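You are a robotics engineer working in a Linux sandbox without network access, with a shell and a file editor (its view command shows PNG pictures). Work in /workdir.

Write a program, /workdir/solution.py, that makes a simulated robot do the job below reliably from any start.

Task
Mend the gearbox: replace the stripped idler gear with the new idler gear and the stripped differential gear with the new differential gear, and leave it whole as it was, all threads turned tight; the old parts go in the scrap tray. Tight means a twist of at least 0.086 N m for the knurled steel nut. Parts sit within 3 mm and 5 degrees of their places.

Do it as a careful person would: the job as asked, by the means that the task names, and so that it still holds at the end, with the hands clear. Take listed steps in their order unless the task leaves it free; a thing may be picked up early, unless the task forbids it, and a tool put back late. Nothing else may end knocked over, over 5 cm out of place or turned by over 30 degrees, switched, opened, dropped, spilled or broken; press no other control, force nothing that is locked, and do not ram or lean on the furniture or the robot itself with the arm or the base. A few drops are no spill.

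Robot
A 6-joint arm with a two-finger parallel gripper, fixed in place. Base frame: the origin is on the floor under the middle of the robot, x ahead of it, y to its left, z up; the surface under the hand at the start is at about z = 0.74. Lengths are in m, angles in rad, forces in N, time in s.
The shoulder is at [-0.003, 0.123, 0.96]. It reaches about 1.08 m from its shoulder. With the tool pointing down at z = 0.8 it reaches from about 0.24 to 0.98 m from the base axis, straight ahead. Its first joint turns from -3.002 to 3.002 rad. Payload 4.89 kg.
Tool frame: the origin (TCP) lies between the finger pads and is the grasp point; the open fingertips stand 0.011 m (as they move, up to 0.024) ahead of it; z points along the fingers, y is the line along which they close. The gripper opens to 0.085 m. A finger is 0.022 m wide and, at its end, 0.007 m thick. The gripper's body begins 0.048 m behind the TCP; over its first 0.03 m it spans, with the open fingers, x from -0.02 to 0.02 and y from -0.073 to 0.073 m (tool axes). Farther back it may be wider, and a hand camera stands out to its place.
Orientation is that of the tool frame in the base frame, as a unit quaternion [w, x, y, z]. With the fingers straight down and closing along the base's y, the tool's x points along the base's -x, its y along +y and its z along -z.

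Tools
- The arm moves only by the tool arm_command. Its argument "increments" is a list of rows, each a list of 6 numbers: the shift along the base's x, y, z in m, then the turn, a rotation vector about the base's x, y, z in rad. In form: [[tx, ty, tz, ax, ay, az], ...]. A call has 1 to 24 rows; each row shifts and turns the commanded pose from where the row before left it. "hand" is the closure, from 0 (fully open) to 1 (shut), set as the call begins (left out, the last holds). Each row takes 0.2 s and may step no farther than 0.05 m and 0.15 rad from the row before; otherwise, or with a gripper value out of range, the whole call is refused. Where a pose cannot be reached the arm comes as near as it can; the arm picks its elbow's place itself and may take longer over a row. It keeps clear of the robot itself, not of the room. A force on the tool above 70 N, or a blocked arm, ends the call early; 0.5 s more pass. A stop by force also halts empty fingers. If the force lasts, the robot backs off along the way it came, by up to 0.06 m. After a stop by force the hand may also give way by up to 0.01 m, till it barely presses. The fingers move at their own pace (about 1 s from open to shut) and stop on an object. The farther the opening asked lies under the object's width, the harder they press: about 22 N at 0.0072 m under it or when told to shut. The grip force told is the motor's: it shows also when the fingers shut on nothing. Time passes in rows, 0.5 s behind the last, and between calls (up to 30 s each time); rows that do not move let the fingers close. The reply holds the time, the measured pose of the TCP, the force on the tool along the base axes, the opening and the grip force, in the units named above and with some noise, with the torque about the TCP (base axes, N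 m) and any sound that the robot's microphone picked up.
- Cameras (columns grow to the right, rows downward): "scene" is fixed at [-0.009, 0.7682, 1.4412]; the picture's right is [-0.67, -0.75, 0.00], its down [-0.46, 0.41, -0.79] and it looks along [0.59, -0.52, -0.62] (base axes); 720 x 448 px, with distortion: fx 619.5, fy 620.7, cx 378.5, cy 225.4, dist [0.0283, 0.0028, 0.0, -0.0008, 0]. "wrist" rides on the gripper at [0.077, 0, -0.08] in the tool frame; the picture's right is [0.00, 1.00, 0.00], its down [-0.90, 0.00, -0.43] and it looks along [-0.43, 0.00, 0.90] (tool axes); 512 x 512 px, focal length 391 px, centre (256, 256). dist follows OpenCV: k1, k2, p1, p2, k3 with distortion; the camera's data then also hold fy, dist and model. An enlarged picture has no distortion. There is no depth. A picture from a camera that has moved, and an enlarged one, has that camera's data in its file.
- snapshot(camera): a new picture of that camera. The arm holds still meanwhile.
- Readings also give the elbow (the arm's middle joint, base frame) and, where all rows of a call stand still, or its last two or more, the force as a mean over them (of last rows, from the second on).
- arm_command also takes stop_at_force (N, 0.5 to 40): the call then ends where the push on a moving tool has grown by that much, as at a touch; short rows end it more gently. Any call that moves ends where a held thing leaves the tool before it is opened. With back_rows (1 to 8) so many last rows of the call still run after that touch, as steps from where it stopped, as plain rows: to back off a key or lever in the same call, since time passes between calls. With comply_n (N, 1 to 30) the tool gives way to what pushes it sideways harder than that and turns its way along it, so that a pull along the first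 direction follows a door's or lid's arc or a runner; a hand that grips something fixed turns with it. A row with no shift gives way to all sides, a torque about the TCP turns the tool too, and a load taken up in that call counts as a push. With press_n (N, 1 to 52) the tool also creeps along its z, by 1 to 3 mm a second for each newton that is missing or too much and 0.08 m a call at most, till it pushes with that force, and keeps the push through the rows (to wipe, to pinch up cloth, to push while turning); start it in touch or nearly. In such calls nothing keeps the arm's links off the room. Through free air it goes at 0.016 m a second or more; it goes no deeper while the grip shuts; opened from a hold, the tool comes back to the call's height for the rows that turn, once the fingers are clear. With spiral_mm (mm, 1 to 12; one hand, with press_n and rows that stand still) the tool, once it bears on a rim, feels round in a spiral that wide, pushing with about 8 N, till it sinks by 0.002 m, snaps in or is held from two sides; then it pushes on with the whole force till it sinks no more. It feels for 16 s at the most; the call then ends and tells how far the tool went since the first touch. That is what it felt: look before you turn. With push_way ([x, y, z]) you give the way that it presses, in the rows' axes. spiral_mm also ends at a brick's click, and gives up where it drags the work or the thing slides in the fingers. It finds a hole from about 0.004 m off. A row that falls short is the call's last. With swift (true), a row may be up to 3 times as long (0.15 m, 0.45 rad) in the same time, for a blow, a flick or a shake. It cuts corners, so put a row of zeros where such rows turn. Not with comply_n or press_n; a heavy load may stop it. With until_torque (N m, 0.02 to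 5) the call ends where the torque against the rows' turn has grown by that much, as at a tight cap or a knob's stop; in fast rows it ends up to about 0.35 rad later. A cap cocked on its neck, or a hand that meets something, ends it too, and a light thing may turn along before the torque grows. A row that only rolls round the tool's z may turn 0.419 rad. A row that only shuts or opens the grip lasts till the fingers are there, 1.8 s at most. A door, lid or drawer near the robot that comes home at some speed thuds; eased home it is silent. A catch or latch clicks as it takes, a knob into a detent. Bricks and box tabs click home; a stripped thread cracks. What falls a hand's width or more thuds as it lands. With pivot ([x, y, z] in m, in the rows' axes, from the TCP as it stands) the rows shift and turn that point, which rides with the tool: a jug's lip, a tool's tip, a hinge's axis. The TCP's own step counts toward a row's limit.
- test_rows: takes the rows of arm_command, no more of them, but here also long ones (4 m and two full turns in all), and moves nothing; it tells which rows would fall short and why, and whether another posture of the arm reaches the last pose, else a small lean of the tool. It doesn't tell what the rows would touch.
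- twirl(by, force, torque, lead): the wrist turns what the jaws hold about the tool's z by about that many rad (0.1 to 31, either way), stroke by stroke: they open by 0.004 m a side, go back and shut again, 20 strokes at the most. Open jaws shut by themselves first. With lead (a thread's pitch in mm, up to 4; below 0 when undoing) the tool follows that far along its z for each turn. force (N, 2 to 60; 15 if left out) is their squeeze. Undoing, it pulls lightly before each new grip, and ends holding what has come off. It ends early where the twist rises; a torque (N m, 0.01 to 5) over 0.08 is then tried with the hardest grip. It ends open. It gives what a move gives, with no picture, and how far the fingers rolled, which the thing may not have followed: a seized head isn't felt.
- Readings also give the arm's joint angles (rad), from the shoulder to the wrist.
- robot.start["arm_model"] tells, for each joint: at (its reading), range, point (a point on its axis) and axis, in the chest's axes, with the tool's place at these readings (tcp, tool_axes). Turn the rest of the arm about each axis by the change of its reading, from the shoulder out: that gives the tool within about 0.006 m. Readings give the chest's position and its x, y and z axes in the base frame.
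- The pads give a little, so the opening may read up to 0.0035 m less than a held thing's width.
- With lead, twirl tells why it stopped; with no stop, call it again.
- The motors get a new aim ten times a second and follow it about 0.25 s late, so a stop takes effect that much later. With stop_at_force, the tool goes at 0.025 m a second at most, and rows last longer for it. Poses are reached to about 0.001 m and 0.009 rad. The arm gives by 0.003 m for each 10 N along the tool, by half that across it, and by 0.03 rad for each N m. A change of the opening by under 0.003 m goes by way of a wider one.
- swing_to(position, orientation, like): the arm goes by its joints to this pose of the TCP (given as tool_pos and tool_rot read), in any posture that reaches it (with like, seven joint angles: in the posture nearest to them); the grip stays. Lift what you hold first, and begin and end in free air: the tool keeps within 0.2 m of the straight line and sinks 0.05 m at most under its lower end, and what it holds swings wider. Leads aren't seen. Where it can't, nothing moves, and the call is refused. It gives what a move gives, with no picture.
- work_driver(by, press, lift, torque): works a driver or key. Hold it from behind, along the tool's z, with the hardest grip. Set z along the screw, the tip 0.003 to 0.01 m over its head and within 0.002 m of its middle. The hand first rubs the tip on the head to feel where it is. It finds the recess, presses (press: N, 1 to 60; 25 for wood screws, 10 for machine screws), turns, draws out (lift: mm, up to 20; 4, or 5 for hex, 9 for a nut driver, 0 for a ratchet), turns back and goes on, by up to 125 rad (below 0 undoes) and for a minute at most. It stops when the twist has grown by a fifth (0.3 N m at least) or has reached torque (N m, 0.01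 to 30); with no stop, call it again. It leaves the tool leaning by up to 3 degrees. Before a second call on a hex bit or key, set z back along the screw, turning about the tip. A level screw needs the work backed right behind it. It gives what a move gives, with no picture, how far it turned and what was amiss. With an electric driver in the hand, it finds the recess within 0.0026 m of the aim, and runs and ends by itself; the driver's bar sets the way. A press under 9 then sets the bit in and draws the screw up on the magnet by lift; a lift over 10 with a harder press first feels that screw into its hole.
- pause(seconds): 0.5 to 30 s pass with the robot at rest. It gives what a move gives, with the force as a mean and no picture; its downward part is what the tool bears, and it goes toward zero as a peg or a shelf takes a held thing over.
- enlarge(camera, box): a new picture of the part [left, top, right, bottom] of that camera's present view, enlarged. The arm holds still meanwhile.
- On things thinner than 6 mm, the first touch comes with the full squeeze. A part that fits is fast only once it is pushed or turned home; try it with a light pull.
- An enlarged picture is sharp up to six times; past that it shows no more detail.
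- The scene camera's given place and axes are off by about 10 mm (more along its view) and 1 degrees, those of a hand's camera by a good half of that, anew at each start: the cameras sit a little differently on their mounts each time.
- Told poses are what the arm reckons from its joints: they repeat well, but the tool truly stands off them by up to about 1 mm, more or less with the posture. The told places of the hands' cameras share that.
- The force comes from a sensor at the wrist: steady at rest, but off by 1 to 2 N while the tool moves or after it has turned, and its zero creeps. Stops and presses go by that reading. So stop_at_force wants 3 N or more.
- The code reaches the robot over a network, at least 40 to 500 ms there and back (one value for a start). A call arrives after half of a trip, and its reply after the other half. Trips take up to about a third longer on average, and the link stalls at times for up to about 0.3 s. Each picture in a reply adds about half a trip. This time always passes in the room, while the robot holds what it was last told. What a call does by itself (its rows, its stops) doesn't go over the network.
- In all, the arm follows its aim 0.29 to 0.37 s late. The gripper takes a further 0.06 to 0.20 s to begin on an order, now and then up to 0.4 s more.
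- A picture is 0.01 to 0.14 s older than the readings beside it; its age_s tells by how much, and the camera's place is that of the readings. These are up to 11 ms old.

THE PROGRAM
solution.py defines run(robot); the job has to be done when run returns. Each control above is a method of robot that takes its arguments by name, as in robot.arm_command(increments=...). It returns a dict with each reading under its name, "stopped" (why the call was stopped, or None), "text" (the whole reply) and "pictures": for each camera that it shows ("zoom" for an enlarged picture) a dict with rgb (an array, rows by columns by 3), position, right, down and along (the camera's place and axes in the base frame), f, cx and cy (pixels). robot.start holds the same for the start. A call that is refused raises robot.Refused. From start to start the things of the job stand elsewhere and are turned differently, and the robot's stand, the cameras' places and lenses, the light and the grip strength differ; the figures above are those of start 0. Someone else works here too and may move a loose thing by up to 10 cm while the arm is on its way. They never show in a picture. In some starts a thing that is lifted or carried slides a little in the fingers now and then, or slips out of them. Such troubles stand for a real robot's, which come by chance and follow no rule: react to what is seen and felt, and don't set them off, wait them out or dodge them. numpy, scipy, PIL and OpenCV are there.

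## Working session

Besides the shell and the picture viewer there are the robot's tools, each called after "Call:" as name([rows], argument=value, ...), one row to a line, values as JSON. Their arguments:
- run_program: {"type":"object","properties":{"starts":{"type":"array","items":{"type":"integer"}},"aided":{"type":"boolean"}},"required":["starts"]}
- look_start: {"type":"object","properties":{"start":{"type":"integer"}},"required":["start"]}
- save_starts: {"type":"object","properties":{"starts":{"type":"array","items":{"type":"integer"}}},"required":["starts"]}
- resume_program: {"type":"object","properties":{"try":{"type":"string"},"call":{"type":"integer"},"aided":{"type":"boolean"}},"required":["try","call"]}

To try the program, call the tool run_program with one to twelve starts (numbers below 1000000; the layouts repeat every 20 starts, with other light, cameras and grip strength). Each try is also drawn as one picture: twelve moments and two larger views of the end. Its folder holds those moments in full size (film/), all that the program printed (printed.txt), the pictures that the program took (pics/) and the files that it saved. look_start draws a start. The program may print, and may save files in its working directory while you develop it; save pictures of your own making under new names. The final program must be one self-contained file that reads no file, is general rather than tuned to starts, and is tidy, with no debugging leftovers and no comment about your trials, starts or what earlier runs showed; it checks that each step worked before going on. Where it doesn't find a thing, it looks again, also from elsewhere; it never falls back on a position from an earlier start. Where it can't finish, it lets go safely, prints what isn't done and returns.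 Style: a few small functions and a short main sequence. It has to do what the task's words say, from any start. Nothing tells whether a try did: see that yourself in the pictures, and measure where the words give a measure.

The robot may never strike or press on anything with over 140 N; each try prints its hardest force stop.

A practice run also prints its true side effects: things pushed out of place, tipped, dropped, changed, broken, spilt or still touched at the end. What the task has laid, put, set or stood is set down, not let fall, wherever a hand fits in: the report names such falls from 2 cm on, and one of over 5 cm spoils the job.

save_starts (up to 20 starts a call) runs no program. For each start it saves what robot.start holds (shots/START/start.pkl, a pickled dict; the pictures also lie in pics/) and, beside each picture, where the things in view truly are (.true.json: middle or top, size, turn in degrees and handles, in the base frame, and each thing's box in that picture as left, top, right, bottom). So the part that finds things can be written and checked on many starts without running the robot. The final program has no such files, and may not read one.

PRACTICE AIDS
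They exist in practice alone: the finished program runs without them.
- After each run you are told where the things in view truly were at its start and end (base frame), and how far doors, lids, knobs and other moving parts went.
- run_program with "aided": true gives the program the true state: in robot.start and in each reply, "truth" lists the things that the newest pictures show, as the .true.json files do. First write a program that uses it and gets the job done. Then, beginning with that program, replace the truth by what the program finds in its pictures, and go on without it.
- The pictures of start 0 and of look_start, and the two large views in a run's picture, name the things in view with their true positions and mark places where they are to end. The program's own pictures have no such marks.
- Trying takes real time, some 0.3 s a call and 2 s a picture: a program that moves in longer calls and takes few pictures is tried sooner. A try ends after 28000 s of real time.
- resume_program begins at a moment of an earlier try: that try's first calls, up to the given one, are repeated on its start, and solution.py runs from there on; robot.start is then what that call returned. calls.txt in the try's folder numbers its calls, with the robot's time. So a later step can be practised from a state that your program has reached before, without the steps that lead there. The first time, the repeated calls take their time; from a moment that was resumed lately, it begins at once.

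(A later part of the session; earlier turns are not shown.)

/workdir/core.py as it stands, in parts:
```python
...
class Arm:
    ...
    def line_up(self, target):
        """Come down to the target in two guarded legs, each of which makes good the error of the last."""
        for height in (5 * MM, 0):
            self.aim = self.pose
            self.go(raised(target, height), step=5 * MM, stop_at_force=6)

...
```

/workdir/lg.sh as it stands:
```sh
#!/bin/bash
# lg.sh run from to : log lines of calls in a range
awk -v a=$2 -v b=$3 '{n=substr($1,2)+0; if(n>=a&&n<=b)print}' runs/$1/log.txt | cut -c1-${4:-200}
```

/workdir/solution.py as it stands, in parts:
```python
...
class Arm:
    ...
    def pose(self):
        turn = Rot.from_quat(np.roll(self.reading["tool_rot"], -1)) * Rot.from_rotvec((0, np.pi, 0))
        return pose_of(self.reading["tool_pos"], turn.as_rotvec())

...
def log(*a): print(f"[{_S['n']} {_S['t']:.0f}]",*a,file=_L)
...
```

Call:
run_program(starts=[5,7,9,10,11,12,13,14,15,16,17,18], aided=true)

```text
start 5: the program ran to its end; ended at 952 s after 465 calls; force stops 0; side effects: none; picture: runs/015_start5/film.png
truly, at the start (base frame, m): idler gear middle [0.467, -0.543, 0.747], turned 70.0 degrees; differential gear middle [0.445, -0.418, 0.763], turned -78.0 degrees; gearbox cover middle [0.681, -0.301, 0.772], turned -135.0 degrees; spur gear middle [0.708, -0.274, 0.8], turned -135.0 degrees; knurled steel nut middle [0.728, -0.254, 0.787], turned -135.0 degrees; knurled steel nut middle [0.634, -0.347, 0.787], turned -135.0 degrees; knurled steel nut middle [0.708, -0.274, 0.811], turned -135.0 degrees; stripped differential gear middle [0.664, -0.318, 0.777], turned -135.0 degrees; scrap top [0.873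, -0.193, 0.753], turned -135.0 degrees
truly, at the end (base frame, m): differential gear middle [0.445, -0.418, 0.763], turned -78.0 degrees; gearbox cover middle [0.789, -0.124, 0.758], turned -135.0 degrees; spur gear middle [0.575, -0.448, 0.754], turned -133.0 degrees; knurled steel nut middle [0.625, -0.427, 0.755], turned 102.0 degrees; knurled steel nut middle [0.548, -0.363, 0.755], turned 90.0 degrees; knurled steel nut middle [0.58, -0.401, 0.755], turned 76.0 degrees; stripped idler gear middle [0.892, -0.172, 0.76], turned -117.0 degrees; stripped differential gear middle [0.705, -0.313, 0.781], turned -134.0 degrees; scrap top [0.874, -0.193, 0.753], turned -135.0 degrees; gearbox case middle [0.683, -0.299, 0.782], turned -135.0 degrees; gearbox board middle [0.697, -0.32, 0.747], turned -135.0 degrees; scrap tray middle [0.874, -0.193, 0.76], turned -135.0 degrees; gearbox leaflet middle [0.871, -0.527, 0.873], turned -146.0 degrees
Stopped, because the stripped differential gear was not found. Not done: scrap the stripped differential gear; fit the new idler gear; fit the new differential gear; fit the cover; fit the cover's nut; fit the cover's nut; fit the spur gear; fit the spur gear's nut.

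start 7: the program ran to its end; ended at 1670 s after 693 calls; force stops 0; side effects: none; picture: runs/015_start7/film.png
truly, at the start (base frame, m): idler gear middle [0.147, -0.669, 0.756], turned 89.0 degrees; differential gear middle [0.048, -0.558, 0.763], turned 135.0 degrees; gearbox cover middle [0.319, -0.594, 0.772], turned 180.0 degrees; spur gear middle [0.357, -0.594, 0.8], turned -180.0 degrees; knurled steel nut middle [0.385, -0.594, 0.787], turned 180.0 degrees; knurled steel nut middle [0.253, -0.594, 0.787], turned 180.0 degrees; knurled steel nut middle [0.357, -0.594, 0.811], turned 180.0 degrees; stripped differential gear middle [0.295, -0.594, 0.777], turned -180.0 degrees; scrap top [0.531, -0.654, 0.753], turned -180.0 degrees; gearbox case middle [0.321, -0.594, 0.782], turned 180.0 degrees; gearbox board middle [0.316, -0.619, 0.747], turned -180.0 degrees; scrap tray middle [0.531, -0.654, 0.76], turned -180.0 degrees; gearbox leaflet middle [0.343, -0.88, 0.873], turned 178.0 degrees
truly, at the end (base frame, m): differential gear middle [0.296, -0.595, 0.777], turned 129.0 degrees; gearbox cover middle [0.32, -0.595, 0.772], turned 180.0 degrees; spur gear middle [0.141, -0.565, 0.754], turned 177.0 degrees; knurled steel nut middle [0.193, -0.527, 0.758], turned -4.0 degrees; knurled steel nut middle [0.386, -0.595, 0.787], turned 167.0 degrees; knurled steel nut middle [0.18, -0.594, 0.755], turned 27.0 degrees; stripped idler gear middle [0.561, -0.653, 0.76], turned -176.0 degrees; stripped differential gear middle [0.51, -0.653, 0.767], turned -177.0 degrees; scrap top [0.532, -0.654, 0.753], turned 180.0 degrees; gearbox case middle [0.322, -0.595, 0.782], turned 180.0 degrees; gearbox board middle [0.317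, -0.619, 0.747], turned 180.0 degrees; scrap tray middle [0.532, -0.654, 0.76], turned 180.0 degrees
Stopped, because the cover's nut does not get tight. Not done: fit the cover's nut; fit the cover's nut; fit the spur gear; fit the spur gear's nut.

start 9: the program ran to its end; ended at 1459 s after 667 calls; force stops 0; side effects: none; picture: runs/015_start9/film.png
truly, at the start (base frame, m): idler gear middle [0.629, 0.32, 0.756], turned 101.0 degrees; differential gear middle [0.414, 0.398, 0.754], turned 168.0 degrees; gearbox cover middle [0.544, 0.319, 0.772], turned -90.0 degrees; spur gear middle [0.544, 0.357, 0.8], turned -90.0 degrees; knurled steel nut middle [0.544, 0.385, 0.787], turned -90.0 degrees; knurled steel nut middle [0.544, 0.253, 0.787], turned -90.0 degrees; knurled steel nut middle [0.544, 0.357, 0.811], turned -90.0 degrees; stripped differential gear middle [0.544, 0.295, 0.777], turned -90.0 degrees; scrap top [0.604, 0.531, 0.753], turned -90.0 degrees; gearbox case middle [0.544, 0.321, 0.782], turned -90.0 degrees; gearbox board middle [0.569, 0.316, 0.747], turned -90.0 degrees
truly, at the end (base frame, m): differential gear middle [0.543, 0.296, 0.777], turned 169.0 degrees; gearbox cover middle [0.544, 0.32, 0.772], turned -90.0 degrees; spur gear middle [0.543, 0.359, 0.8], turned -88.0 degrees; knurled steel nut middle [0.543, 0.386, 0.787], turned 116.0 degrees; knurled steel nut middle [0.543, 0.254, 0.787], turned 92.0 degrees; knurled steel nut middle [0.543, 0.358, 0.811], turned -105.0 degrees; stripped idler gear middle [0.602, 0.56, 0.76], turned -85.0 degrees; stripped differential gear middle [0.603, 0.511, 0.767], turned -87.0 degrees; scrap top [0.604, 0.532, 0.753], turned -90.0 degrees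; gearbox case middle [0.543, 0.322, 0.782], turned -90.0 degrees; gearbox board middle [0.569, 0.317, 0.747], turned -90.0 degrees; scrap tray middle [0.604, 0.532, 0.76], turned -90.0 degrees; gearbox leaflet middle [0.834, 0.419, 0.873], turned -94.0 degrees
The gearbox is mended.

start 10: the program ran to its end; ended at 2021 s after 831 calls; force stops 0; side effects: none; picture: runs/015_start10/film.png
truly, at the start (base frame, m): idler gear middle [0.382, 0.628, 0.756], turned -165.0 degrees; differential gear middle [0.281, 0.485, 0.76], turned 48.0 degrees; gearbox cover middle [0.23, 0.681, 0.772], turned -45.0 degrees; spur gear middle [0.203, 0.708, 0.8], turned -45.0 degrees; knurled steel nut middle [0.183, 0.728, 0.787], turned -45.0 degrees; knurled steel nut middle [0.276, 0.634, 0.787], turned -45.0 degrees; knurled steel nut middle [0.203, 0.708, 0.811], turned -45.0 degrees; stripped differential gear middle [0.247, 0.664, 0.777], turned -45.0 degrees; scrap top [0.122, 0.873, 0.753], turned -45.0 degrees
truly, at the end (base frame, m): differential gear middle [0.248, 0.664, 0.777], turned 49.0 degrees; gearbox cover middle [0.231, 0.681, 0.772], turned -45.0 degrees; spur gear middle [0.204, 0.707, 0.8], turned -43.0 degrees; knurled steel nut middle [0.184, 0.727, 0.787], turned -30.0 degrees; knurled steel nut middle [0.278, 0.634, 0.787], turned 127.0 degrees; knurled steel nut middle [0.204, 0.707, 0.811], turned 116.0 degrees; stripped idler gear middle [0.101, 0.892, 0.76], turned -41.0 degrees; stripped differential gear middle [0.137, 0.858, 0.767], turned -42.0 degrees; scrap top [0.123, 0.873, 0.753], turned -45.0 degrees; gearbox case middle [0.229, 0.682, 0.782], turned -45.0 degrees; gearbox board middle [0.25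, 0.697, 0.747], turned -45.0 degrees; scrap tray middle [0.123, 0.873, 0.76], turned -45.0 degrees; gearbox leaflet middle [0.421, 0.954, 0.873], turned -29.0 degrees
The gearbox is mended.

start 11: the program ran to its end; ended at 858 s after 406 calls; force stops 4, the hardest at 72 N; side effects: none; picture: runs/015_start11/film.png
truly, at the start (base frame, m): idler gear middle [0.221, -0.741, 0.756], turned -23.0 degrees; differential gear middle [-0.05, -0.594, 0.763], turned -176.0 degrees; gearbox cover middle [0.219, -0.644, 0.772], turned 180.0 degrees; spur gear middle [0.257, -0.644, 0.8], turned -180.0 degrees; knurled steel nut middle [0.285, -0.644, 0.787], turned 180.0 degrees; knurled steel nut middle [0.153, -0.644, 0.787], turned 180.0 degrees; knurled steel nut middle [0.257, -0.644, 0.811], turned 180.0 degrees; stripped differential gear middle [0.195, -0.644, 0.777], turned -180.0 degrees; scrap top [0.431, -0.704, 0.753], turned -180.0 degrees
truly, at the end (base frame, m): idler gear middle [0.239, -0.651, 0.77], turned -26.0 degrees; differential gear middle [0.04, -0.646, 0.763], turned -36.0 degrees; gearbox cover middle [0.424, -0.601, 0.758], turned 179.0 degrees; spur gear middle [0.059, -0.704, 0.754], turned 158.0 degrees; knurled steel nut middle [0.104, -0.699, 0.755], turned 56.0 degrees; knurled steel nut middle [0.083, -0.598, 0.755], turned 49.0 degrees; knurled steel nut middle [0.099, -0.673, 0.755], turned 18.0 degrees; stripped idler gear middle [0.464, -0.709, 0.76], turned -175.0 degrees; stripped differential gear middle [0.413, -0.708, 0.767], turned -178.0 degrees; scrap top [0.435, -0.711, 0.753], turned 180.0 degrees; gearbox case middle [0.226, -0.651, 0.782], turned 180.0 degrees; gearbox board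 middle [0.22, -0.675, 0.747], turned 180.0 degrees; scrap tray middle [0.435, -0.711, 0.76], turned 180.0 degrees; gearbox leaflet middle [0.266, -0.987, 0.873], turned -176.0 degrees
Stopped, because the hand was stopped: stopped in row 7: the force on the tool passed its limit at 70 N (the readings are from after the stop); the commanded pose is now the measured one. Not done: fit the new differential gear; fit the cover; fit the cover's nut; fit the cover's nut; fit the spur gear; fit the spur gear's nut.

start 12: the program ran to its end; ended at 1391 s after 635 calls; force stops 0; side effects: none; picture: runs/015_start12/film.png
truly, at the start (base frame, m): idler gear middle [0.665, -0.151, 0.756], turned -23.0 degrees; differential gear middle [0.713, -0.026, 0.763], turned 136.0 degrees; gearbox cover middle [0.644, 0.119, 0.772], turned -90.0 degrees; spur gear middle [0.644, 0.157, 0.8], turned -90.0 degrees; knurled steel nut middle [0.644, 0.185, 0.787], turned -90.0 degrees; knurled steel nut middle [0.644, 0.053, 0.787], turned -90.0 degrees; knurled steel nut middle [0.644, 0.157, 0.811], turned -90.0 degrees; stripped differential gear middle [0.644, 0.095, 0.777], turned -90.0 degrees; scrap top [0.704, 0.331, 0.753], turned -90.0 degrees; gearbox case middle [0.644, 0.121, 0.782], turned -90.0 degrees; gearbox board middle [0.669, 0.116, 0.747], turned -90.0 degrees
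truly, at the end (base frame, m): differential gear middle [0.644, 0.094, 0.777], turned 141.0 degrees; gearbox cover middle [0.644, 0.119, 0.772], turned -90.0 degrees; spur gear middle [0.644, 0.157, 0.8], turned -88.0 degrees; knurled steel nut middle [0.644, 0.184, 0.787], turned 116.0 degrees; knurled steel nut middle [0.644, 0.052, 0.787], turned 117.0 degrees; knurled steel nut middle [0.644, 0.156, 0.811], turned -47.0 degrees; stripped idler gear middle [0.7, 0.36, 0.76], turned -111.0 degrees; stripped differential gear middle [0.703, 0.31, 0.767], turned -88.0 degrees; scrap top [0.704, 0.331, 0.753], turned -90.0 degrees; gearbox case middle [0.644, 0.12, 0.782], turned -90.0 degrees; gearbox board middle [0.669, 0.116, 0.747], turned -90.0 degrees; scrap tray middle [0.704, 0.331, 0.76], turned -90.0 degrees; gearbox leaflet middle [0.961, 0.247, 0.873], turned -89.0 degrees
The gearbox is mended.

start 13: the program ran to its end; ended at 1342 s after 640 calls; force stops 0; side effects: none; picture: runs/015_start13/film.png
truly, at the start (base frame, m): idler gear middle [0.209, -0.722, 0.756], turned -97.0 degrees; differential gear middle [0.048, -0.627, 0.763], turned 112.0 degrees; gearbox cover middle [0.319, -0.644, 0.772], turned 180.0 degrees; spur gear middle [0.357, -0.644, 0.8], turned -180.0 degrees; knurled steel nut middle [0.385, -0.644, 0.787], turned 180.0 degrees; knurled steel nut middle [0.253, -0.644, 0.787], turned 180.0 degrees; knurled steel nut middle [0.357, -0.644, 0.811], turned 180.0 degrees; stripped differential gear middle [0.295, -0.644, 0.777], turned -180.0 degrees; scrap top [0.531, -0.704, 0.753], turned -180.0 degrees
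truly, at the end (base frame, m): differential gear middle [0.296, -0.644, 0.777], turned 116.0 degrees; gearbox cover middle [0.32, -0.644, 0.772], turned -180.0 degrees; spur gear middle [0.358, -0.644, 0.8], turned -178.0 degrees; knurled steel nut middle [0.386, -0.644, 0.787], turned 23.0 degrees; knurled steel nut middle [0.254, -0.644, 0.787], turned 15.0 degrees; knurled steel nut middle [0.358, -0.644, 0.811], turned 25.0 degrees; stripped idler gear middle [0.56, -0.703, 0.76], turned -175.0 degrees; stripped differential gear middle [0.512, -0.703, 0.767], turned -177.0 degrees; scrap top [0.531, -0.704, 0.753], turned 180.0 degrees; gearbox case middle [0.322, -0.644, 0.782], turned 180.0 degrees; gearbox board middle [0.316, -0.669, 0.747], turned 180.0 degrees; scrap tray middle [0.531, -0.704, 0.76], turned 180.0 degrees; gearbox leaflet middle [0.352, -0.948, 0.873], turned -171.0 degrees
The gearbox is mended.

start 14: the program ran to its end; ended at 1510 s after 641 calls; force stops 0; side effects: none; picture: runs/015_start14/film.png
truly, at the start (base frame, m): idler gear middle [0.521, 0.018, 0.756], turned 39.0 degrees; differential gear middle [0.661, 0.063, 0.763], turned -11.0 degrees; gearbox cover middle [0.594, 0.269, 0.772], turned -90.0 degrees; spur gear middle [0.594, 0.307, 0.8], turned -90.0 degrees; knurled steel nut middle [0.594, 0.335, 0.787], turned -90.0 degrees; knurled steel nut middle [0.594, 0.203, 0.787], turned -90.0 degrees; knurled steel nut middle [0.594, 0.307, 0.811], turned -90.0 degrees; stripped differential gear middle [0.594, 0.245, 0.777], turned -90.0 degrees; scrap top [0.654, 0.481, 0.753], turned -90.0 degrees; gearbox case middle [0.594, 0.271, 0.782], turned -90.0 degrees; gearbox board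 middle [0.619, 0.266, 0.747], turned -90.0 degrees
truly, at the end (base frame, m): differential gear middle [0.594, 0.246, 0.777], turned -11.0 degrees; gearbox cover middle [0.594, 0.27, 0.772], turned -90.0 degrees; spur gear middle [0.594, 0.307, 0.8], turned -88.0 degrees; knurled steel nut middle [0.594, 0.335, 0.787], turned 112.0 degrees; knurled steel nut middle [0.594, 0.203, 0.787], turned 98.0 degrees; knurled steel nut middle [0.594, 0.307, 0.811], turned -107.0 degrees; stripped idler gear middle [0.654, 0.511, 0.76], turned -86.0 degrees; stripped differential gear middle [0.652, 0.462, 0.767], turned -87.0 degrees; scrap top [0.654, 0.481, 0.753], turned -90.0 degrees; gearbox case middle [0.594, 0.271, 0.782], turned -90.0 degrees; gearbox board middle [0.619, 0.266, 0.747], turned -90.0 degrees; scrap tray middle [0.654, 0.481, 0.76], turned -90.0 degrees; gearbox leaflet middle [0.906, 0.365, 0.873], turned -92.0 degrees
The gearbox is mended.

start 15: the program ran to its end; ended at 1369 s after 640 calls; force stops 0; side effects: none; picture: runs/015_start15/film.png
truly, at the start (base frame, m): idler gear middle [0.372, 0.554, 0.756], turned 131.0 degrees; differential gear middle [0.055, 0.585, 0.754], turned 42.0 degrees; gearbox cover middle [0.159, 0.681, 0.772], turned -45.0 degrees; spur gear middle [0.132, 0.708, 0.8], turned -45.0 degrees; knurled steel nut middle [0.112, 0.728, 0.787], turned -45.0 degrees; knurled steel nut middle [0.206, 0.634, 0.787], turned -45.0 degrees; knurled steel nut middle [0.132, 0.708, 0.811], turned -45.0 degrees; stripped differential gear middle [0.176, 0.664, 0.777], turned -45.0 degrees; scrap top [0.052, 0.873, 0.753], turned -45.0 degrees
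truly, at the end (base frame, m): differential gear middle [0.175, 0.663, 0.777], turned 41.0 degrees; gearbox cover middle [0.158, 0.68, 0.772], turned -45.0 degrees; spur gear middle [0.131, 0.707, 0.8], turned -43.0 degrees; knurled steel nut middle [0.111, 0.727, 0.787], turned 147.0 degrees; knurled steel nut middle [0.205, 0.633, 0.787], turned 132.0 degrees; knurled steel nut middle [0.131, 0.707, 0.811], turned 152.0 degrees; stripped idler gear middle [0.028, 0.891, 0.76], turned -40.0 degrees; stripped differential gear middle [0.063, 0.856, 0.767], turned -42.0 degrees; scrap top [0.051, 0.873, 0.753], turned -45.0 degrees; gearbox case middle [0.157, 0.681, 0.782], turned -45.0 degrees; gearbox board middle [0.178, 0.696, 0.747], turned -45.0 degrees; scrap tray middle [0.051, 0.873, 0.76], turned -45.0 degrees; gearbox leaflet middle [0.391, 0.883, 0.873], turned -31.0 degrees
The gearbox is mended.

start 16: the program ran to its end; ended at 1424 s after 652 calls; force stops 0; side effects: none; picture: runs/015_start16/film.png
truly, at the start (base frame, m): idler gear middle [0.354, 0.445, 0.756], turned -1.0 degrees; differential gear middle [0.35, 0.592, 0.763], turned 42.0 degrees; gearbox cover middle [0.23, 0.681, 0.772], turned -45.0 degrees; spur gear middle [0.203, 0.708, 0.8], turned -45.0 degrees; knurled steel nut middle [0.183, 0.728, 0.787], turned -45.0 degrees; knurled steel nut middle [0.276, 0.634, 0.787], turned -45.0 degrees; knurled steel nut middle [0.203, 0.708, 0.811], turned -45.0 degrees; stripped differential gear middle [0.247, 0.664, 0.777], turned -45.0 degrees; scrap top [0.122, 0.873, 0.753], turned -45.0 degrees; gearbox case middle [0.228, 0.682, 0.782], turned -45.0 degrees; gearbox board middle [0.25, 0.696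, 0.747], turned -45.0 degrees
truly, at the end (base frame, m): differential gear middle [0.247, 0.665, 0.777], turned 42.0 degrees; gearbox cover middle [0.23, 0.682, 0.772], turned -45.0 degrees; spur gear middle [0.203, 0.708, 0.8], turned -42.0 degrees; knurled steel nut middle [0.184, 0.728, 0.787], turned 143.0 degrees; knurled steel nut middle [0.277, 0.635, 0.787], turned 135.0 degrees; knurled steel nut middle [0.203, 0.708, 0.811], turned 154.0 degrees; stripped idler gear middle [0.1, 0.893, 0.76], turned -41.0 degrees; stripped differential gear middle [0.136, 0.858, 0.767], turned -43.0 degrees; scrap top [0.123, 0.873, 0.753], turned -45.0 degrees; gearbox case middle [0.229, 0.683, 0.782], turned -45.0 degrees; gearbox board middle [0.25, 0.697, 0.747], turned -45.0 degrees; scrap tray middle [0.123, 0.873, 0.76], turned -45.0 degrees; gearbox leaflet middle [0.453, 0.895, 0.873], turned -38.0 degrees
The gearbox is mended.

start 17: the program ran to its end; ended at 1417 s after 643 calls; force stops 0; side effects: none; picture: runs/015_start17/film.png
truly, at the start (base frame, m): idler gear middle [0.559, 0.147, 0.756], turned 110.0 degrees; differential gear middle [0.421, 0.241, 0.754], turned -92.0 degrees; gearbox cover middle [0.544, 0.269, 0.772], turned -90.0 degrees; spur gear middle [0.544, 0.307, 0.8], turned -90.0 degrees; knurled steel nut middle [0.544, 0.335, 0.787], turned -90.0 degrees; knurled steel nut middle [0.544, 0.203, 0.787], turned -90.0 degrees; knurled steel nut middle [0.544, 0.307, 0.811], turned -90.0 degrees; stripped differential gear middle [0.544, 0.245, 0.777], turned -90.0 degrees; scrap top [0.604, 0.481, 0.753], turned -90.0 degrees; gearbox case middle [0.544, 0.271, 0.782], turned -90.0 degrees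; gearbox board middle [0.569, 0.266, 0.747], turned -90.0 degrees; scrap tray middle [0.604, 0.481, 0.76], turned -90.0 degrees; gearbox leaflet middle [0.817, 0.272, 0.873], turned -85.0 degrees
truly, at the end (base frame, m): differential gear middle [0.544, 0.245, 0.777], turned -91.0 degrees; gearbox cover middle [0.544, 0.27, 0.772], turned -90.0 degrees; spur gear middle [0.544, 0.307, 0.8], turned -88.0 degrees; knurled steel nut middle [0.545, 0.335, 0.787], turned 120.0 degrees; knurled steel nut middle [0.544, 0.203, 0.787], turned 89.0 degrees; knurled steel nut middle [0.544, 0.307, 0.811], turned 114.0 degrees; stripped idler gear middle [0.601, 0.511, 0.76], turned -86.0 degrees; stripped differential gear middle [0.603, 0.46, 0.767], turned -87.0 degrees; scrap top [0.604, 0.481, 0.753], turned -90.0 degrees; gearbox case middle [0.544, 0.271, 0.782], turned -90.0 degrees; gearbox board middle [0.569, 0.266, 0.747], turned -90.0 degrees; scrap tray middle [0.604, 0.481, 0.76], turned -90.0 degrees; gearbox leaflet middle [0.817, 0.272, 0.873], turned -85.0 degrees
The gearbox is mended.

start 18: the program ran to its end; ended at 1846 s after 746 calls; force stops 0; side effects: none; picture: runs/015_start18/film.png
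truly, at the start (base frame, m): idler gear middle [0.447, -0.569, 0.756], turned 72.0 degrees; differential gear middle [0.251, -0.548, 0.762], turned 147.0 degrees; gearbox cover middle [0.369, -0.644, 0.772], turned 180.0 degrees; spur gear middle [0.407, -0.644, 0.8], turned -180.0 degrees; knurled steel nut middle [0.435, -0.644, 0.787], turned 180.0 degrees; knurled steel nut middle [0.303, -0.644, 0.787], turned 180.0 degrees; knurled steel nut middle [0.407, -0.644, 0.811], turned 180.0 degrees; stripped differential gear middle [0.345, -0.644, 0.777], turned -180.0 degrees; scrap top [0.581, -0.704, 0.753], turned -180.0 degrees; gearbox case middle [0.371, -0.644, 0.782], turned 180.0 degrees; gearbox board middle [0.366, -0.669, 0.747], turned -180.0 degrees; scrap tray middle [0.581, -0.704, 0.76], turned -180.0 degrees
truly, at the end (base frame, m): differential gear middle [0.346, -0.644, 0.777], turned 144.0 degrees; gearbox cover middle [0.37, -0.644, 0.772], turned -180.0 degrees; spur gear middle [0.408, -0.644, 0.8], turned -177.0 degrees; knurled steel nut middle [0.436, -0.644, 0.787], turned 28.0 degrees; knurled steel nut middle [0.304, -0.644, 0.787], turned 2.0 degrees; knurled steel nut middle [0.408, -0.644, 0.811], turned -132.0 degrees; stripped idler gear middle [0.61, -0.702, 0.76], turned -175.0 degrees; stripped differential gear middle [0.562, -0.703, 0.767], turned -177.0 degrees; scrap top [0.581, -0.704, 0.753], turned 180.0 degrees; gearbox case middle [0.372, -0.644, 0.782], turned 180.0 degrees; gearbox board middle [0.366, -0.669, 0.747], turned 180.0 degrees; scrap tray middle [0.581, -0.704, 0.76], turned 180.0 degrees; gearbox leaflet middle [0.389, -0.948, 0.873], turned 166.0 degrees
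The gearbox is mended.
```

```bash
cd /workdir; cp solution.py v/sol_015.py; cat > tr.sh <<'E'
#!/bin/bash
# troubles, spirals, sounds and slides of the tries of a batch
for d in runs/$1_*; do echo "== ${d#runs/} $(tail -1 $d/log.txt)"; grep -E 'TROUBLE|CRASH|REFUSED|spiral_mm|sound|FIT held' $d/log.txt | grep -v -E 'FIT held.*slid \(-?[01]\.[0-9] -?[01]\.[0-9] -?[01]\.[0-9] y-?[0-9]\.[0-9] l[012]\.' | sed -E 's/ +FIT held/ held/; s/\([^)]*\) slid/slid/; s/true yaw.*tilt/tilt/; s/; the commanded pose.*//; s/  \. 5 .*spiral_mm.: 3\}/ spiral/; s/ F \[.*gap/ gap/; s/stopped in row [0-9]*: //' | cut -c1-${2:-150}; done
E
chmod +x tr.sh; ./tr.sh 015
```

```text
== 015_start10 [831 2021] END
[706 1675]  spiral (205.0 706.2 816.7 y134.9 l0.4) gap 0.0532 21.2 STOP it sank and bears again, or is held from two sides
[729 1716] TROUBLE the spur gear's nut is not in the hand
[757 1772] TROUBLE the hand was stopped: the held thing left the tool
== 015_start11 [406 858] END
[328 710] TROUBLE the new differential gear is not in the hand
[341 735] TROUBLE the new differential gear is not in the hand
[351 753] TROUBLE the hand was stopped: the force on the tool changed by as much as was asked
[363 777] TROUBLE the hand was stopped: the force on the tool changed by as much as was asked
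[374 795] TROUBLE the hand was stopped: the force on the tool passed its limit at 72 N (the readings are from after the stop)
[384 814] TROUBLE the hand was stopped: the force on the tool passed its limit at 70 N (the readings are from after the stop)
[394 832] TROUBLE the hand was stopped: the force on the tool passed its limit at 70 N (the readings are from after the stop)
[404 850] TROUBLE the hand was stopped: the force on the tool passed its limit at 70 N (the readings are from after the stop)
== 015_start12 [635 1391] END
[83 190] TROUBLE the spur gear is not in the hand
== 015_start13 [640 1342] END
== 015_start14 [641 1510] END
== 015_start15 [640 1369] END
== 015_start16 [652 1424] END
[388 801] TROUBLE the hand was stopped: the held thing left the tool
== 015_start17 [643 1417] END
[400 815]  spiral (544.4 336.0 810.9 y90.5 l0.7) gap 0.0181 23.5 STOP it sank and bears again, or is held from two sides
[595 1265] held spur gear's nut [595] 0.61 slid (2.4 -0.1 -3.0 y-0.0 l2.8) err [-1.1, 3.9, -3.0] tilt 0 0.2s
[599 1274]  spiral (544.1 309.2 836.2 y89.8 l2.5) gap 0.0181 24.2 STOP it sank and bears again, or is held from two sides
== 015_start18 [746 1846] END
[600 1404]  spiral (406.4 -644.1 834.9 y0.3 l0.2) gap 0.0179 43.3 STOP it sank and bears again, or is held from two sides
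[667 1637] held spur gear's nut [667] 0.46 slid (-4.8 -0.2 7.6 y-0.0 l7.4) err [-6.0, 1.3, 7.0] tilt 8 0.1s
[669 1641] TROUBLE the hand was stopped: the force on the tool changed by as much as was asked
[674 1648] held spur gear's nut [674] 0.69 slid (8.5 -0.0 -10.1 y-0.6 l9.4) err [3.6, 0.1, -3.4] tilt 7 0.1s
== 015_start5 [465 952] END
[60 156] held spur gear's nut [60] 0.67 slid (3.9 0.2 -2.3 y0.0 l2.6) err [1.8, 2.2, -3.0] tilt 0 0.1s
[273 619] TROUBLE the hand was stopped: the held thing left the tool
[301 665] TROUBLE the stripped differential gear was not found
[328 711] TROUBLE the stripped differential gear was not found
[355 759] TROUBLE the stripped differential gear was not found
[382 805] TROUBLE the stripped differential gear was not found
[409 852] TROUBLE the stripped differential gear was not found
[436 899] TROUBLE the stripped differential gear was not found
[463 947] TROUBLE the stripped differential gear was not found
== 015_start7 [693 1670] END
[119 296] held cover's nut [119] 0.61 slid (5.0 -0.0 -4.4 y-0.0 l3.3) err [4.1, 0.5, -5.0] tilt 0 0.2s
[307 667]  spiral (333.0 -594.3 790.3 y1.5 l0.6) gap 0.0274 31.9 STOP it sank and bears again, or is held from two sides
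[395 814] TROUBLE the hand was stopped: the held thing left the tool
[449 909] TROUBLE the hand was stopped: the held thing left the tool
[479 958] held cover's nut [479] 0.43 slid (2.1 0.2 -3.0 y0.0 l6.1) err [1.9, -0.5, -3.2] tilt 180 0.1s
[483 969]  spiral (386.4 -594.8 807.5 y-0.3 l5.4) gap 0.0181 31.9 STOP it sank and bears again, or is held from two sides
[526 1108] TROUBLE the cover's nut does not get tight
[567 1246] TROUBLE the cover's nut does not get tight
[608 1386] TROUBLE the cover's nut does not get tight
[649 1525] TROUBLE the cover's nut does not get tight
[690 1663] TROUBLE the cover's nut does not get tight
== 015_start9 [667 1459] END
[63 156] held spur gear's nut [63] 0.56 slid (-5.1 0.2 8.1 y-0.0 l6.4) err [-0.5, -6.2, 7.2] tilt 1 0.1s
[358 747] TROUBLE the hand was stopped: the force on the tool changed by as much as was asked
[621 1309]  spiral (543.1 358.1 834.6 y89.4 l0.3) gap 0.0176 27.1 STOP it sank and bears again, or is held from two sides
```

```bash
cd /workdir && ./lg.sh 015_start11 314 376 175 | grep -v -E 'T (gearbox|scrap|stripped|knurled|spur)|> find_case|hand.: 0.0' | sed -E 's/ Tz [-0-9.]*//; s/stop_at_force/saf/'
```

```text
[317 688]  FIT fit_part new idler gear [315, 317] 0.71 (235.3 -643.9 777.1 y-4.3 l0.5) moved (0.3 0.2 0.7 y0.0 l0.4) err [0.2, 0.0, 0.1] true yaw -25.0 tilt 0 1.0s
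[317 688]  OFFSET new idler gear (0.3 0.3 0.4 y90.2 l0.5)
[317 688] STEP fit new differential gear
[319 691]  CASE 319 0.50 (219.9 -643.9 748.7 y-89.8 l0.0)
[319 691] > find new differential gear
[323 697]  FIT fit_part new differential gear [321, 323] 0.73 (-49.6 -594.0 776.8 y-2.4 l0.4) moved (0.2 0.1 0.0 y0.0 l0.1) err [0.4, -0.1, -0.2] true yaw -176.0 tilt 0 1.3s
[323 697]  OFFSET new differential gear (-39.8 -247.3 -13.9 y89.9 l0.4)
[323 697] > pick_up new differential gear
[324 701]   . 8 {'hand': 0.69} (-10.3 -600.7 828.9 y6.0 l0.1) F [0.6, 0.1, 0.0] gap 0.0262 0.1  
[325 703]   . 10 {'saf': 6} (-24.0 -598.6 822.2 y4.1 l0.0) F [-0.1, 0.9, 0.2] gap 0.0262 0.1  
[326 704]   . 8 {'saf': 6} (-24.0 -598.7 822.2 y4.1 l0.0) F [0.1, -0.1, 0.0] gap 0.0262 0.0  
[327 709]   . 19 {'saf': 4} (-24.6 -598.3 821.5 y4.1 l0.0) F [0.3, 0.0, -0.2] gap 0.0262 0.0  
[328 710]   . 1 {'hand': 1.0} (-24.6 -598.3 821.6 y3.8 l0.0) F [0.2, -0.3, -0.2] gap 0.0 18.6  
[328 710] TROUBLE the new differential gear is not in the hand
[328 710] > recover
[329 712]   . 1 {'hand': 0.93} (-24.6 -598.3 821.6 y3.8 l0.0) F [0.0, -0.4, -0.2] gap 0.0061 0.2  
[330 713]   . 9 {'saf': 10} (-24.6 -598.3 821.5 y3.8 l0.0) F [0.3, 0.2, 0.0] gap 0.0061 0.1  
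[332 716]  CASE 332 0.53 (220.4 -643.8 748.7 y-89.9 l0.0)
[332 716] > find new differential gear
[336 722]  FIT fit_part new differential gear [334, 336] 0.69 (-49.6 -594.2 776.5 y-2.4 l0.2) moved (-0.7 5.7 -0.2 y0.0 l0.2) err [0.4, -0.2, -0.5] true yaw -176.0 tilt 0 1.5s
[336 722]  OFFSET new differential gear (-39.3 -247.8 -14.2 y90.0 l0.2)
[336 722] > pick_up new differential gear
[337 728]   . 18 {'hand': 0.69} (-28.0 -598.3 789.6 y-2.6 l0.0) F [-0.7, -0.5, 0.2] gap 0.0262 0.1  
[338 730]   . 7 {'saf': 6} (-35.0 -597.1 795.4 y-2.2 l0.0) F [0.8, 0.7, -0.4] gap 0.0262 0.1  
[339 731]   . 5 {'saf': 6} (-35.0 -597.1 795.3 y-2.2 l0.1) F [0.0, 0.1, 0.0] gap 0.0262 0.2  
[340 733]   . 8 {'saf': 4} (-35.0 -597.1 795.3 y-2.2 l0.0) F [-0.3, -0.1, 0.0] gap 0.0262 0.1  
[341 735]   . 1 {'hand': 1.0} (-35.0 -597.1 795.3 y-1.9 l0.1) F [-0.1, -0.6, -0.2] gap 0.0 16.9  
[341 735] TROUBLE the new differential gear is not in the hand
[341 735] > recover
[342 737]   . 1 {'hand': 0.93} (-35.0 -597.1 795.3 y-1.9 l0.0) F [-0.4, -0.4, 0.1] gap 0.0061 0.1  
[343 738]   . 14 {'saf': 10} (-35.0 -597.1 795.4 y-1.9 l0.0) F [-0.1, 0.0, 0.0] gap 0.0061 0.1  
[345 741]    T idler gear [0.236, -0.646, 0.77] yaw -26.0 tilt 0
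[345 741]    T differential gear [-0.053, -0.597, 0.763] yaw -179.0 tilt 0
[345 741]  CASE 345 0.37 (220.8 -645.3 748.7 y-90.0 l0.0)
[345 741] > find new differential gear
[349 745]  FIT fit_part new differential gear [347, 349] 0.66 (-53.0 -596.7 776.9 y-4.7 l0.1) moved (-3.2 -0.2 0.2 y-2.3 l0.1) err [0.0, 0.3, -0.1] true yaw -179.0 tilt 0 1.6s
[349 745]  OFFSET new differential gear (-37.8 -251.6 -13.8 y87.8 l0.1)
[349 745] > pick_up new differential gear
[350 752]   . 18 {'hand': 0.69} (-40.9 -602.2 784.0 y62.9 l1.3) F [4.4, 1.3, 45.5] gap 0.03 6.6  
[351 753]   . 9 {'saf': 6} (-43.3 -599.8 784.7 y45.2 l0.5) F [-1.3, 0.1, 0.2] gap 0.0262 1.0 STOP stopped in row 5: the force on the tool changed by as much a
[351 753] TROUBLE the hand was stopped: stopped in row 5: the force on the tool changed by as much as was asked; the commanded pose now lies on the row's line, as far along as
[351 753] > recover
[352 754]   . 1 {'hand': 0.62} (-43.6 -600.7 784.2 y45.3 l0.5) F [-0.3, -0.2, 1.0] gap 0.0319 0.1  
[353 756]   . 16 {'saf': 10} (-43.3 -601.0 786.5 y45.3 l0.5) F [-0.3, 0.0, -0.3] gap 0.0319 0.0  
[355 760]    T idler gear [0.239, -0.651, 0.771] yaw -26.0 tilt 2
[355 760]    T differential gear [-0.053, -0.612, 0.763] yaw -117.0 tilt 0
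[355 760]  CASE 355 0.22 (223.6 -650.5 748.7 y-89.5 l0.0)
[357 764]    T idler gear [0.239, -0.651, 0.77] yaw -26.0 tilt 0
[357 764]  CASE 357 0.53 (223.9 -650.6 748.7 y-90.4 l0.0)
[357 764] > find new differential gear
[361 770]  FIT fit_part new differential gear [359, 361] 0.66 (-52.3 -611.9 776.7 y-1.1 l0.2) moved (1.9 -15.1 -0.1 y3.6 l0.2) err [0.6, 0.1, -0.3] true yaw -117.0 tilt 0 1.1s
[361 770]  OFFSET new differential gear (-25.7 -253.9 -14.0 y91.8 l0.2)
[361 770] > pick_up new differential gear
[362 775]   . 18 {'hand': 0.69} (-43.9 -618.4 783.5 y20.8 l1.7) F [-2.4, 2.7, 62.7] gap 0.0327 13.0  
[363 777]   . 7 {'saf': 6} (-43.8 -618.3 785.1 y18.8 l1.5) F [0.8, -0.6, 5.6] gap 0.0262 0.2 STOP stopped in row 4: the force on the tool changed by as much
[363 777] TROUBLE the hand was stopped: stopped in row 4: the force on the tool changed by as much as was asked; the commanded pose now lies on the row's line, as far along as
[363 777] > recover
[364 778]   . 1 {'hand': 0.62} (-43.8 -618.7 784.7 y18.8 l1.4) F [0.4, -0.9, 4.7] gap 0.0323 0.6  
[365 780]   . 16 {'saf': 10} (-43.6 -618.2 806.2 y18.8 l1.5) F [0.4, -0.4, -0.2] gap 0.0323 0.1  
[367 784]    T differential gear [-0.033, -0.617, 0.763] yaw -10.0 tilt 0
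[367 784]  CASE 367 0.47 (224.5 -650.2 748.7 y-90.4 l0.0)
[367 784] > find new differential gear
[371 790]  FIT fit_part new differential gear [369, 371] 0.07 (-40.3 -611.2 788.1 y-6.2 l1.6) moved (11.9 0.9 11.4 y-5.1 l1.6) err [-7.7, 6.0, 11.1] true yaw -10.0 tilt 0 1.5s
[374 795] TROUBLE the hand was stopped: stopped in row 5: the force on the tool passed its limit at 72 N (the readings are from after the stop); the commanded pose is now the 
[374 795] > recover
[375 800]   . 22 {'saf': 10} (-21.2 -628.1 858.0 y-149.7 l1.7) F [0.2, 0.6, -1.0] gap 0.0851 0.1  
```

```bash
cd /workdir && ls && wc -l src/*.py && cat src/a_head.py src/b_models.py
```

```text
P0.npy
build.sh
c0.npy
cal.pkl
core.py
dev.py
devwrap.py
dv.py
e1.py
e2.py
lg.sh
lib.py
log.txt
m.py
meas.py
mm.py
pics
runs
shots
show_truth.py
solution.py
src
start0
t1.py
t10.py
t11.py
t12.py
t13.py
t14.py
t2.py
t3.py
t4.py
t5.py
t6.py
t7.py
t8.py
t9.py
tr.sh
v
vis.py
x1.py
   74 src/a_head.py
  133 src/b_models.py
  225 src/c_vision.py
  107 src/d_arm.py
  152 src/e_bench.py
  200 src/f_work.py
   98 src/g_job.py
  989 total
"""Mend the gearbox: strip it, scrap the two worn gears, fit the new ones and build it up again.

Things are found by fitting their known edges to pictures. Poses are 4x4 matrices in the base frame.
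A part's origin is the middle of its top. The case's origin is on the board, midway between the cover's
studs, with y toward the shaft. The hand's frame is the tool's, turned so that its z points up.
"""
from dataclasses import dataclass

import cv2
import numpy as np
from numpy.linalg import inv, norm
from scipy.optimize import least_squares
from scipy.spatial.transform import Rotation as Rot

MM = 0.001
TURN = 2 * np.pi
ACROSS = np.pi / 2  # the hand's yaw on the case at which the fingers close across it


class Trouble(Exception):
    """A step did not work."""


# ---------------------------------------------------------------- geometry

def pose_of(shift=(0, 0, 0), turn=(0, 0, 0)):
    """One pose, or many, from shifts and rotation vectors."""
    shift, turn = np.broadcast_arrays(np.asarray(shift, float), np.asarray(turn, float))
    pose = np.zeros(shift.shape[:-1] + (4, 4))
    pose[..., :3, :3], pose[..., :3, 3], pose[..., 3, 3] = Rot.from_rotvec(turn.copy()).as_matrix(), shift, 1
    return pose


def upright(place=(0, 0, 0), yaw=0.):
    return pose_of(place, np.multiply.outer(yaw, (0, 0, 1)))


def raised(pose, by):
    return upright((0, 0, by)) @ pose


def at_height(pose, z):
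    return raised(pose, z - pose[2, 3])


def carry(pose, points):
    """Points of a frame in its parent's frame; many poses give many sets of points."""
    shift = pose[..., None, :3, 3] if pose.ndim > 2 else pose[:3, 3]
    return np.asarray(points) @ np.swapaxes(pose[..., :3, :3], -1, -2) + shift


def yaw_of(pose):
    return np.arctan2(pose[1, 0] - pose[0, 1], pose[0, 0] + pose[1, 1])


def lean_of(pose):
    return np.arccos(np.clip(pose[2, 2], -1, 1))


def bearing(pose):
    return np.arctan2(pose[1, 3], pose[0, 3])


def wrap(angle, period=TURN):
    return (angle + period / 2) % period - period / 2


def grid(*axes):
    return np.stack(np.meshgrid(*axes, indexing="ij"), -1).reshape(-1, len(axes))


def span(extent, step):
    return np.arange(-round(extent / step), round(extent / step) + 1) * step


# ---------------------------------------------------------------- what the things look like (sizes in mm)

# How the inside of an edge differs from its outside, as weights on red, green and blue.
BRIGHT, DARK, BLUE, WARM, ANY = (.33, .33, .33), (-.33, -.33, -.33), (-.4, 0, .6), (.6, 0, -.4), (0, 0, 0)


def edge(corners, z, inside, step=3.):
    """Samples along a line that has the inside on its left; each is a point, an outward normal and a colour."""
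    corners, rows = np.array(corners, float), []
    for a, b in zip(corners, corners[1:]):
        count = max(1, round(norm(b - a) / step))
        normal = np.array([b[1] - a[1], a[0] - b[0], 0]) / norm(b - a)
        rows += [[*(a + (b - a) * (i + .5) / count) * MM, z * MM, *normal, *inside] for i in range(count)]
    return np.array(rows)


def circle(radius, angles, x=0, y=0):
    return np.c_[x - radius * np.sin(angles), y + radius * np.cos(angles)]


def ring(radius, z, inside, x=0, y=0, count=16):
    corners = circle(radius / np.cos(np.pi / count), np.linspace(0, TURN, count + 1), x, y)
    return edge(corners, z, inside, step=99)


def teeth(count, module, z, inside):
    pitch, radius = TURN / count, count * module / 2
    radii = np.resize(radius + module * np.array([-1.15, 1.05, 1.05, -1.15]), 4 * count + 1)
    angles = (np.arange(count + 1)[:, None] + [-.39, -.16, .16, .39]).ravel()[:4 * count + 1] * pitch
    return edge(circle(radii, angles), z, inside)


def sides(half_x, half_y, y, z, inside, long_x, long_y):
    """The straight middle pieces of a rectangle's four sides."""
    lines = [[(half_x, -long_y), (half_x, long_y)], [(long_x, half_y), (-long_x, half_y)]]
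    return np.vstack([edge(np.multiply(line, sign) + (0, y), z, inside, 5) for line in lines for sign in (1, -1)])


def shifted(shape, y, z):
    return shape + np.r_[0, y * MM, z * MM, np.zeros(6)]


@dataclass(eq=False)
class Kind:
    core: np.ndarray  # edges near the origin, which look much the same however the part leans
    outline: np.ndarray  # what tells it from afar
    detail: np.ndarray  # the other edges
    pitch: float  # the spin after which it looks the same; 0 if it is round
    height: float
    discs: tuple  # its footprint: (y, radius) of each disc
    width: float  # between the pads
    depth: float  # how far below its top the fingertips reach
    face: np.ndarray  # points that show its colour
    grip_y: float = 0.

    @property
    def shape(self):
        return np.vstack([self.core, self.detail])

    @property
    def spins(self):
        """Small turns among which one brings its teeth into line."""
        return span(.12, .024) if self.pitch else np.zeros(1)


HOLES = np.vstack([ring(3.6, -1.8, DARK, x, y) for x, y in circle(16.9, np.arange(6) * TURN / 6)])
HEXAGON = edge(circle(6.3, np.arange(7) * TURN / 6), 0, DARK, 1.6)
BEARINGS = [np.vstack([ring(10.42, 0, WARM, y=y, count=24), ring(7.35, .8, DARK, y=y)]) for y in (-24, 38)]
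RIM = edge([(-12, 54), (-20, 46), *circle(31, np.radians(np.arange(40, 321, 20)), y=-24), (20, 46), (12, 54),
            (-12, 54)], 0, BLUE)
NUT_TOP = np.vstack([ring(8.55, 0, ANY, count=48), ring(2.3, 0, ANY)])
IDLER_HUB = np.vstack([ring(5.48, -.7, ANY, count=24), ring(2.75, 0, ANY, count=24)])
DIFF_HUB = np.vstack([ring(6.97, -.55, ANY, count=32), ring(3.23, 0, ANY, count=24)])

NUT = Kind(NUT_TOP, NUT_TOP[::2], NUT_TOP[:0], 0, 12 * MM, ((0, 9),), 18 * MM, 10 * MM, ring(6, 0, ANY))
SPUR = Kind(np.vstack([HEXAGON, ring(25.5, -1.8, WARM, count=24)]),
            np.vstack([ring(26.4, -1.8, WARM, count=32), ring(5.8, 0, DARK)]),
            np.vstack([HOLES, teeth(66, .8, -1.95, WARM)]), TURN / 6, 10 * MM, ((0, 27),), 53 * MM, 8.5 * MM,
            ring(22, -1.8, ANY))
COVER = Kind(np.vstack([RIM[::2], *[b[:24:2] for b in BEARINGS]]), RIM[::2],
             np.vstack([RIM[1::2], *BEARINGS, ring(2.3, 0, DARK, y=-66), ring(2.3, 0, DARK, y=66)]),
             TURN, 18 * MM, ((-66, 7), (-24, 31), (10, 22), (38, 22), (66, 7)), 40 * MM, 15 * MM,
             ring(11, 0, ANY), 14 * MM)
IDLER = Kind(IDLER_HUB, np.vstack([ring(13.6, -2, BRIGHT, count=24), ring(4, 0, DARK)]), teeth(28, 1, -2, ANY),
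             TURN / 28, 14 * MM, ((0, 15),), 27 * MM, 11 * MM, ring(9, -2, ANY))
DIFF = Kind(DIFF_HUB, np.vstack([ring(24.6, -16, BRIGHT, count=32), ring(4, 0, DARK, count=8)]),
            teeth(50, 1, -16, ANY), TURN / 50, 28 * MM, ((0, 26),), 14 * MM, 13 * MM, ring(18, -16, ANY))

CASE = np.vstack([sides(44.8, 84.8, 2, 7, ANY, 40, 80),
                  *[ring(3.1, 8, DARK, x, y) for x in (-36, 36) for y in (-74, 78)]])
STOPS = sides(51.6, 91.6, 2, 4.7, WARM, 28, 56)
WHOLE = np.vstack([CASE, STOPS, shifted(RIM[RIM[:, 1] < .01], 0, 32), shifted(BEARINGS[0][:24], 0, 32),
                   shifted(DIFF_HUB, -24, 42), shifted(HOLES, 38, 56), shifted(NUT_TOP, 38, 68),
                   shifted(NUT_TOP, -66, 44)])

TABLE_Z, BOARD_THICK, TRAY_FLOOR, BOX_TOP = .74, 9 * MM, 4 * MM, 68 * MM
# Blocks that stand in the way, in the frame of the case or the tray: x, y, half sizes and top.
BOARD = (25, -3, 115, 300, 0)
CASE_BLOCKS = (BOARD, (0, 2, 52, 92, 9), (0, 0, 31, 75, 14), (0, -66, 2, 2, 43), (0, 66, 2, 2, 43),
               (0, -24, 3, 3, 27), (0, 15, 3, 3, 27), (0, 38, 10, 10, 26), (0, 38, 7, 7, 67))
TRAY_BLOCKS = ((0, 0, 55, 65, 4), (-53, 0, 3, 65, 22), (53, 0, 3, 65, 22), (0, -63, 55, 3, 22), (0, 63, 55, 3, 22))
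# Ranges of (red - blue) / (red + blue), counted from that of the grey board.
STEEL, WHITE, BROWN, ORANGE, NAVY = (-2, 2), (-.05, .15), (.15, .55), (.3, 2), (-2, -.25)


@dataclass(eq=False)
class Part:
    name: str
    kind: Kind
    tint: tuple
    seat: np.ndarray  # its place, in the case's frame
    pin_top: float  # the height on the case of what it is slid over
    pose: np.ndarray = None  # where it was last known to be
    mounted: bool = False  # known to sit in its place; a nut is then tight


def make_part(name, kind, tint, y, top, pin_top, mounted=True):
    return Part(name, kind, tint, upright((0, y * MM, top * MM)), pin_top * MM, mounted=mounted)


def footprint(kind, spare=0.):
    """Points that cover a part's top, and so much to spare round it."""
    points = grid(span(.06, 4 * MM), span(.1, 4 * MM), [0])
    return points[np.any([norm(points - (0, y * MM, 0), axis=1) <= radius * MM + spare
                          for y, radius in kind.discs], axis=0)]


def finger_points(kind, spare=0.):
    """Points that cover the fingers' ends, in the hand's frame, as they close on such a part."""
    y = np.linspace(kind.width / 2, kind.width / 2 + 18 * MM + spare, 7)
    return grid(np.linspace(-1, 1, 7) * (11 * MM + spare), np.r_[-y, y], [-fingertips(kind.width)])
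```

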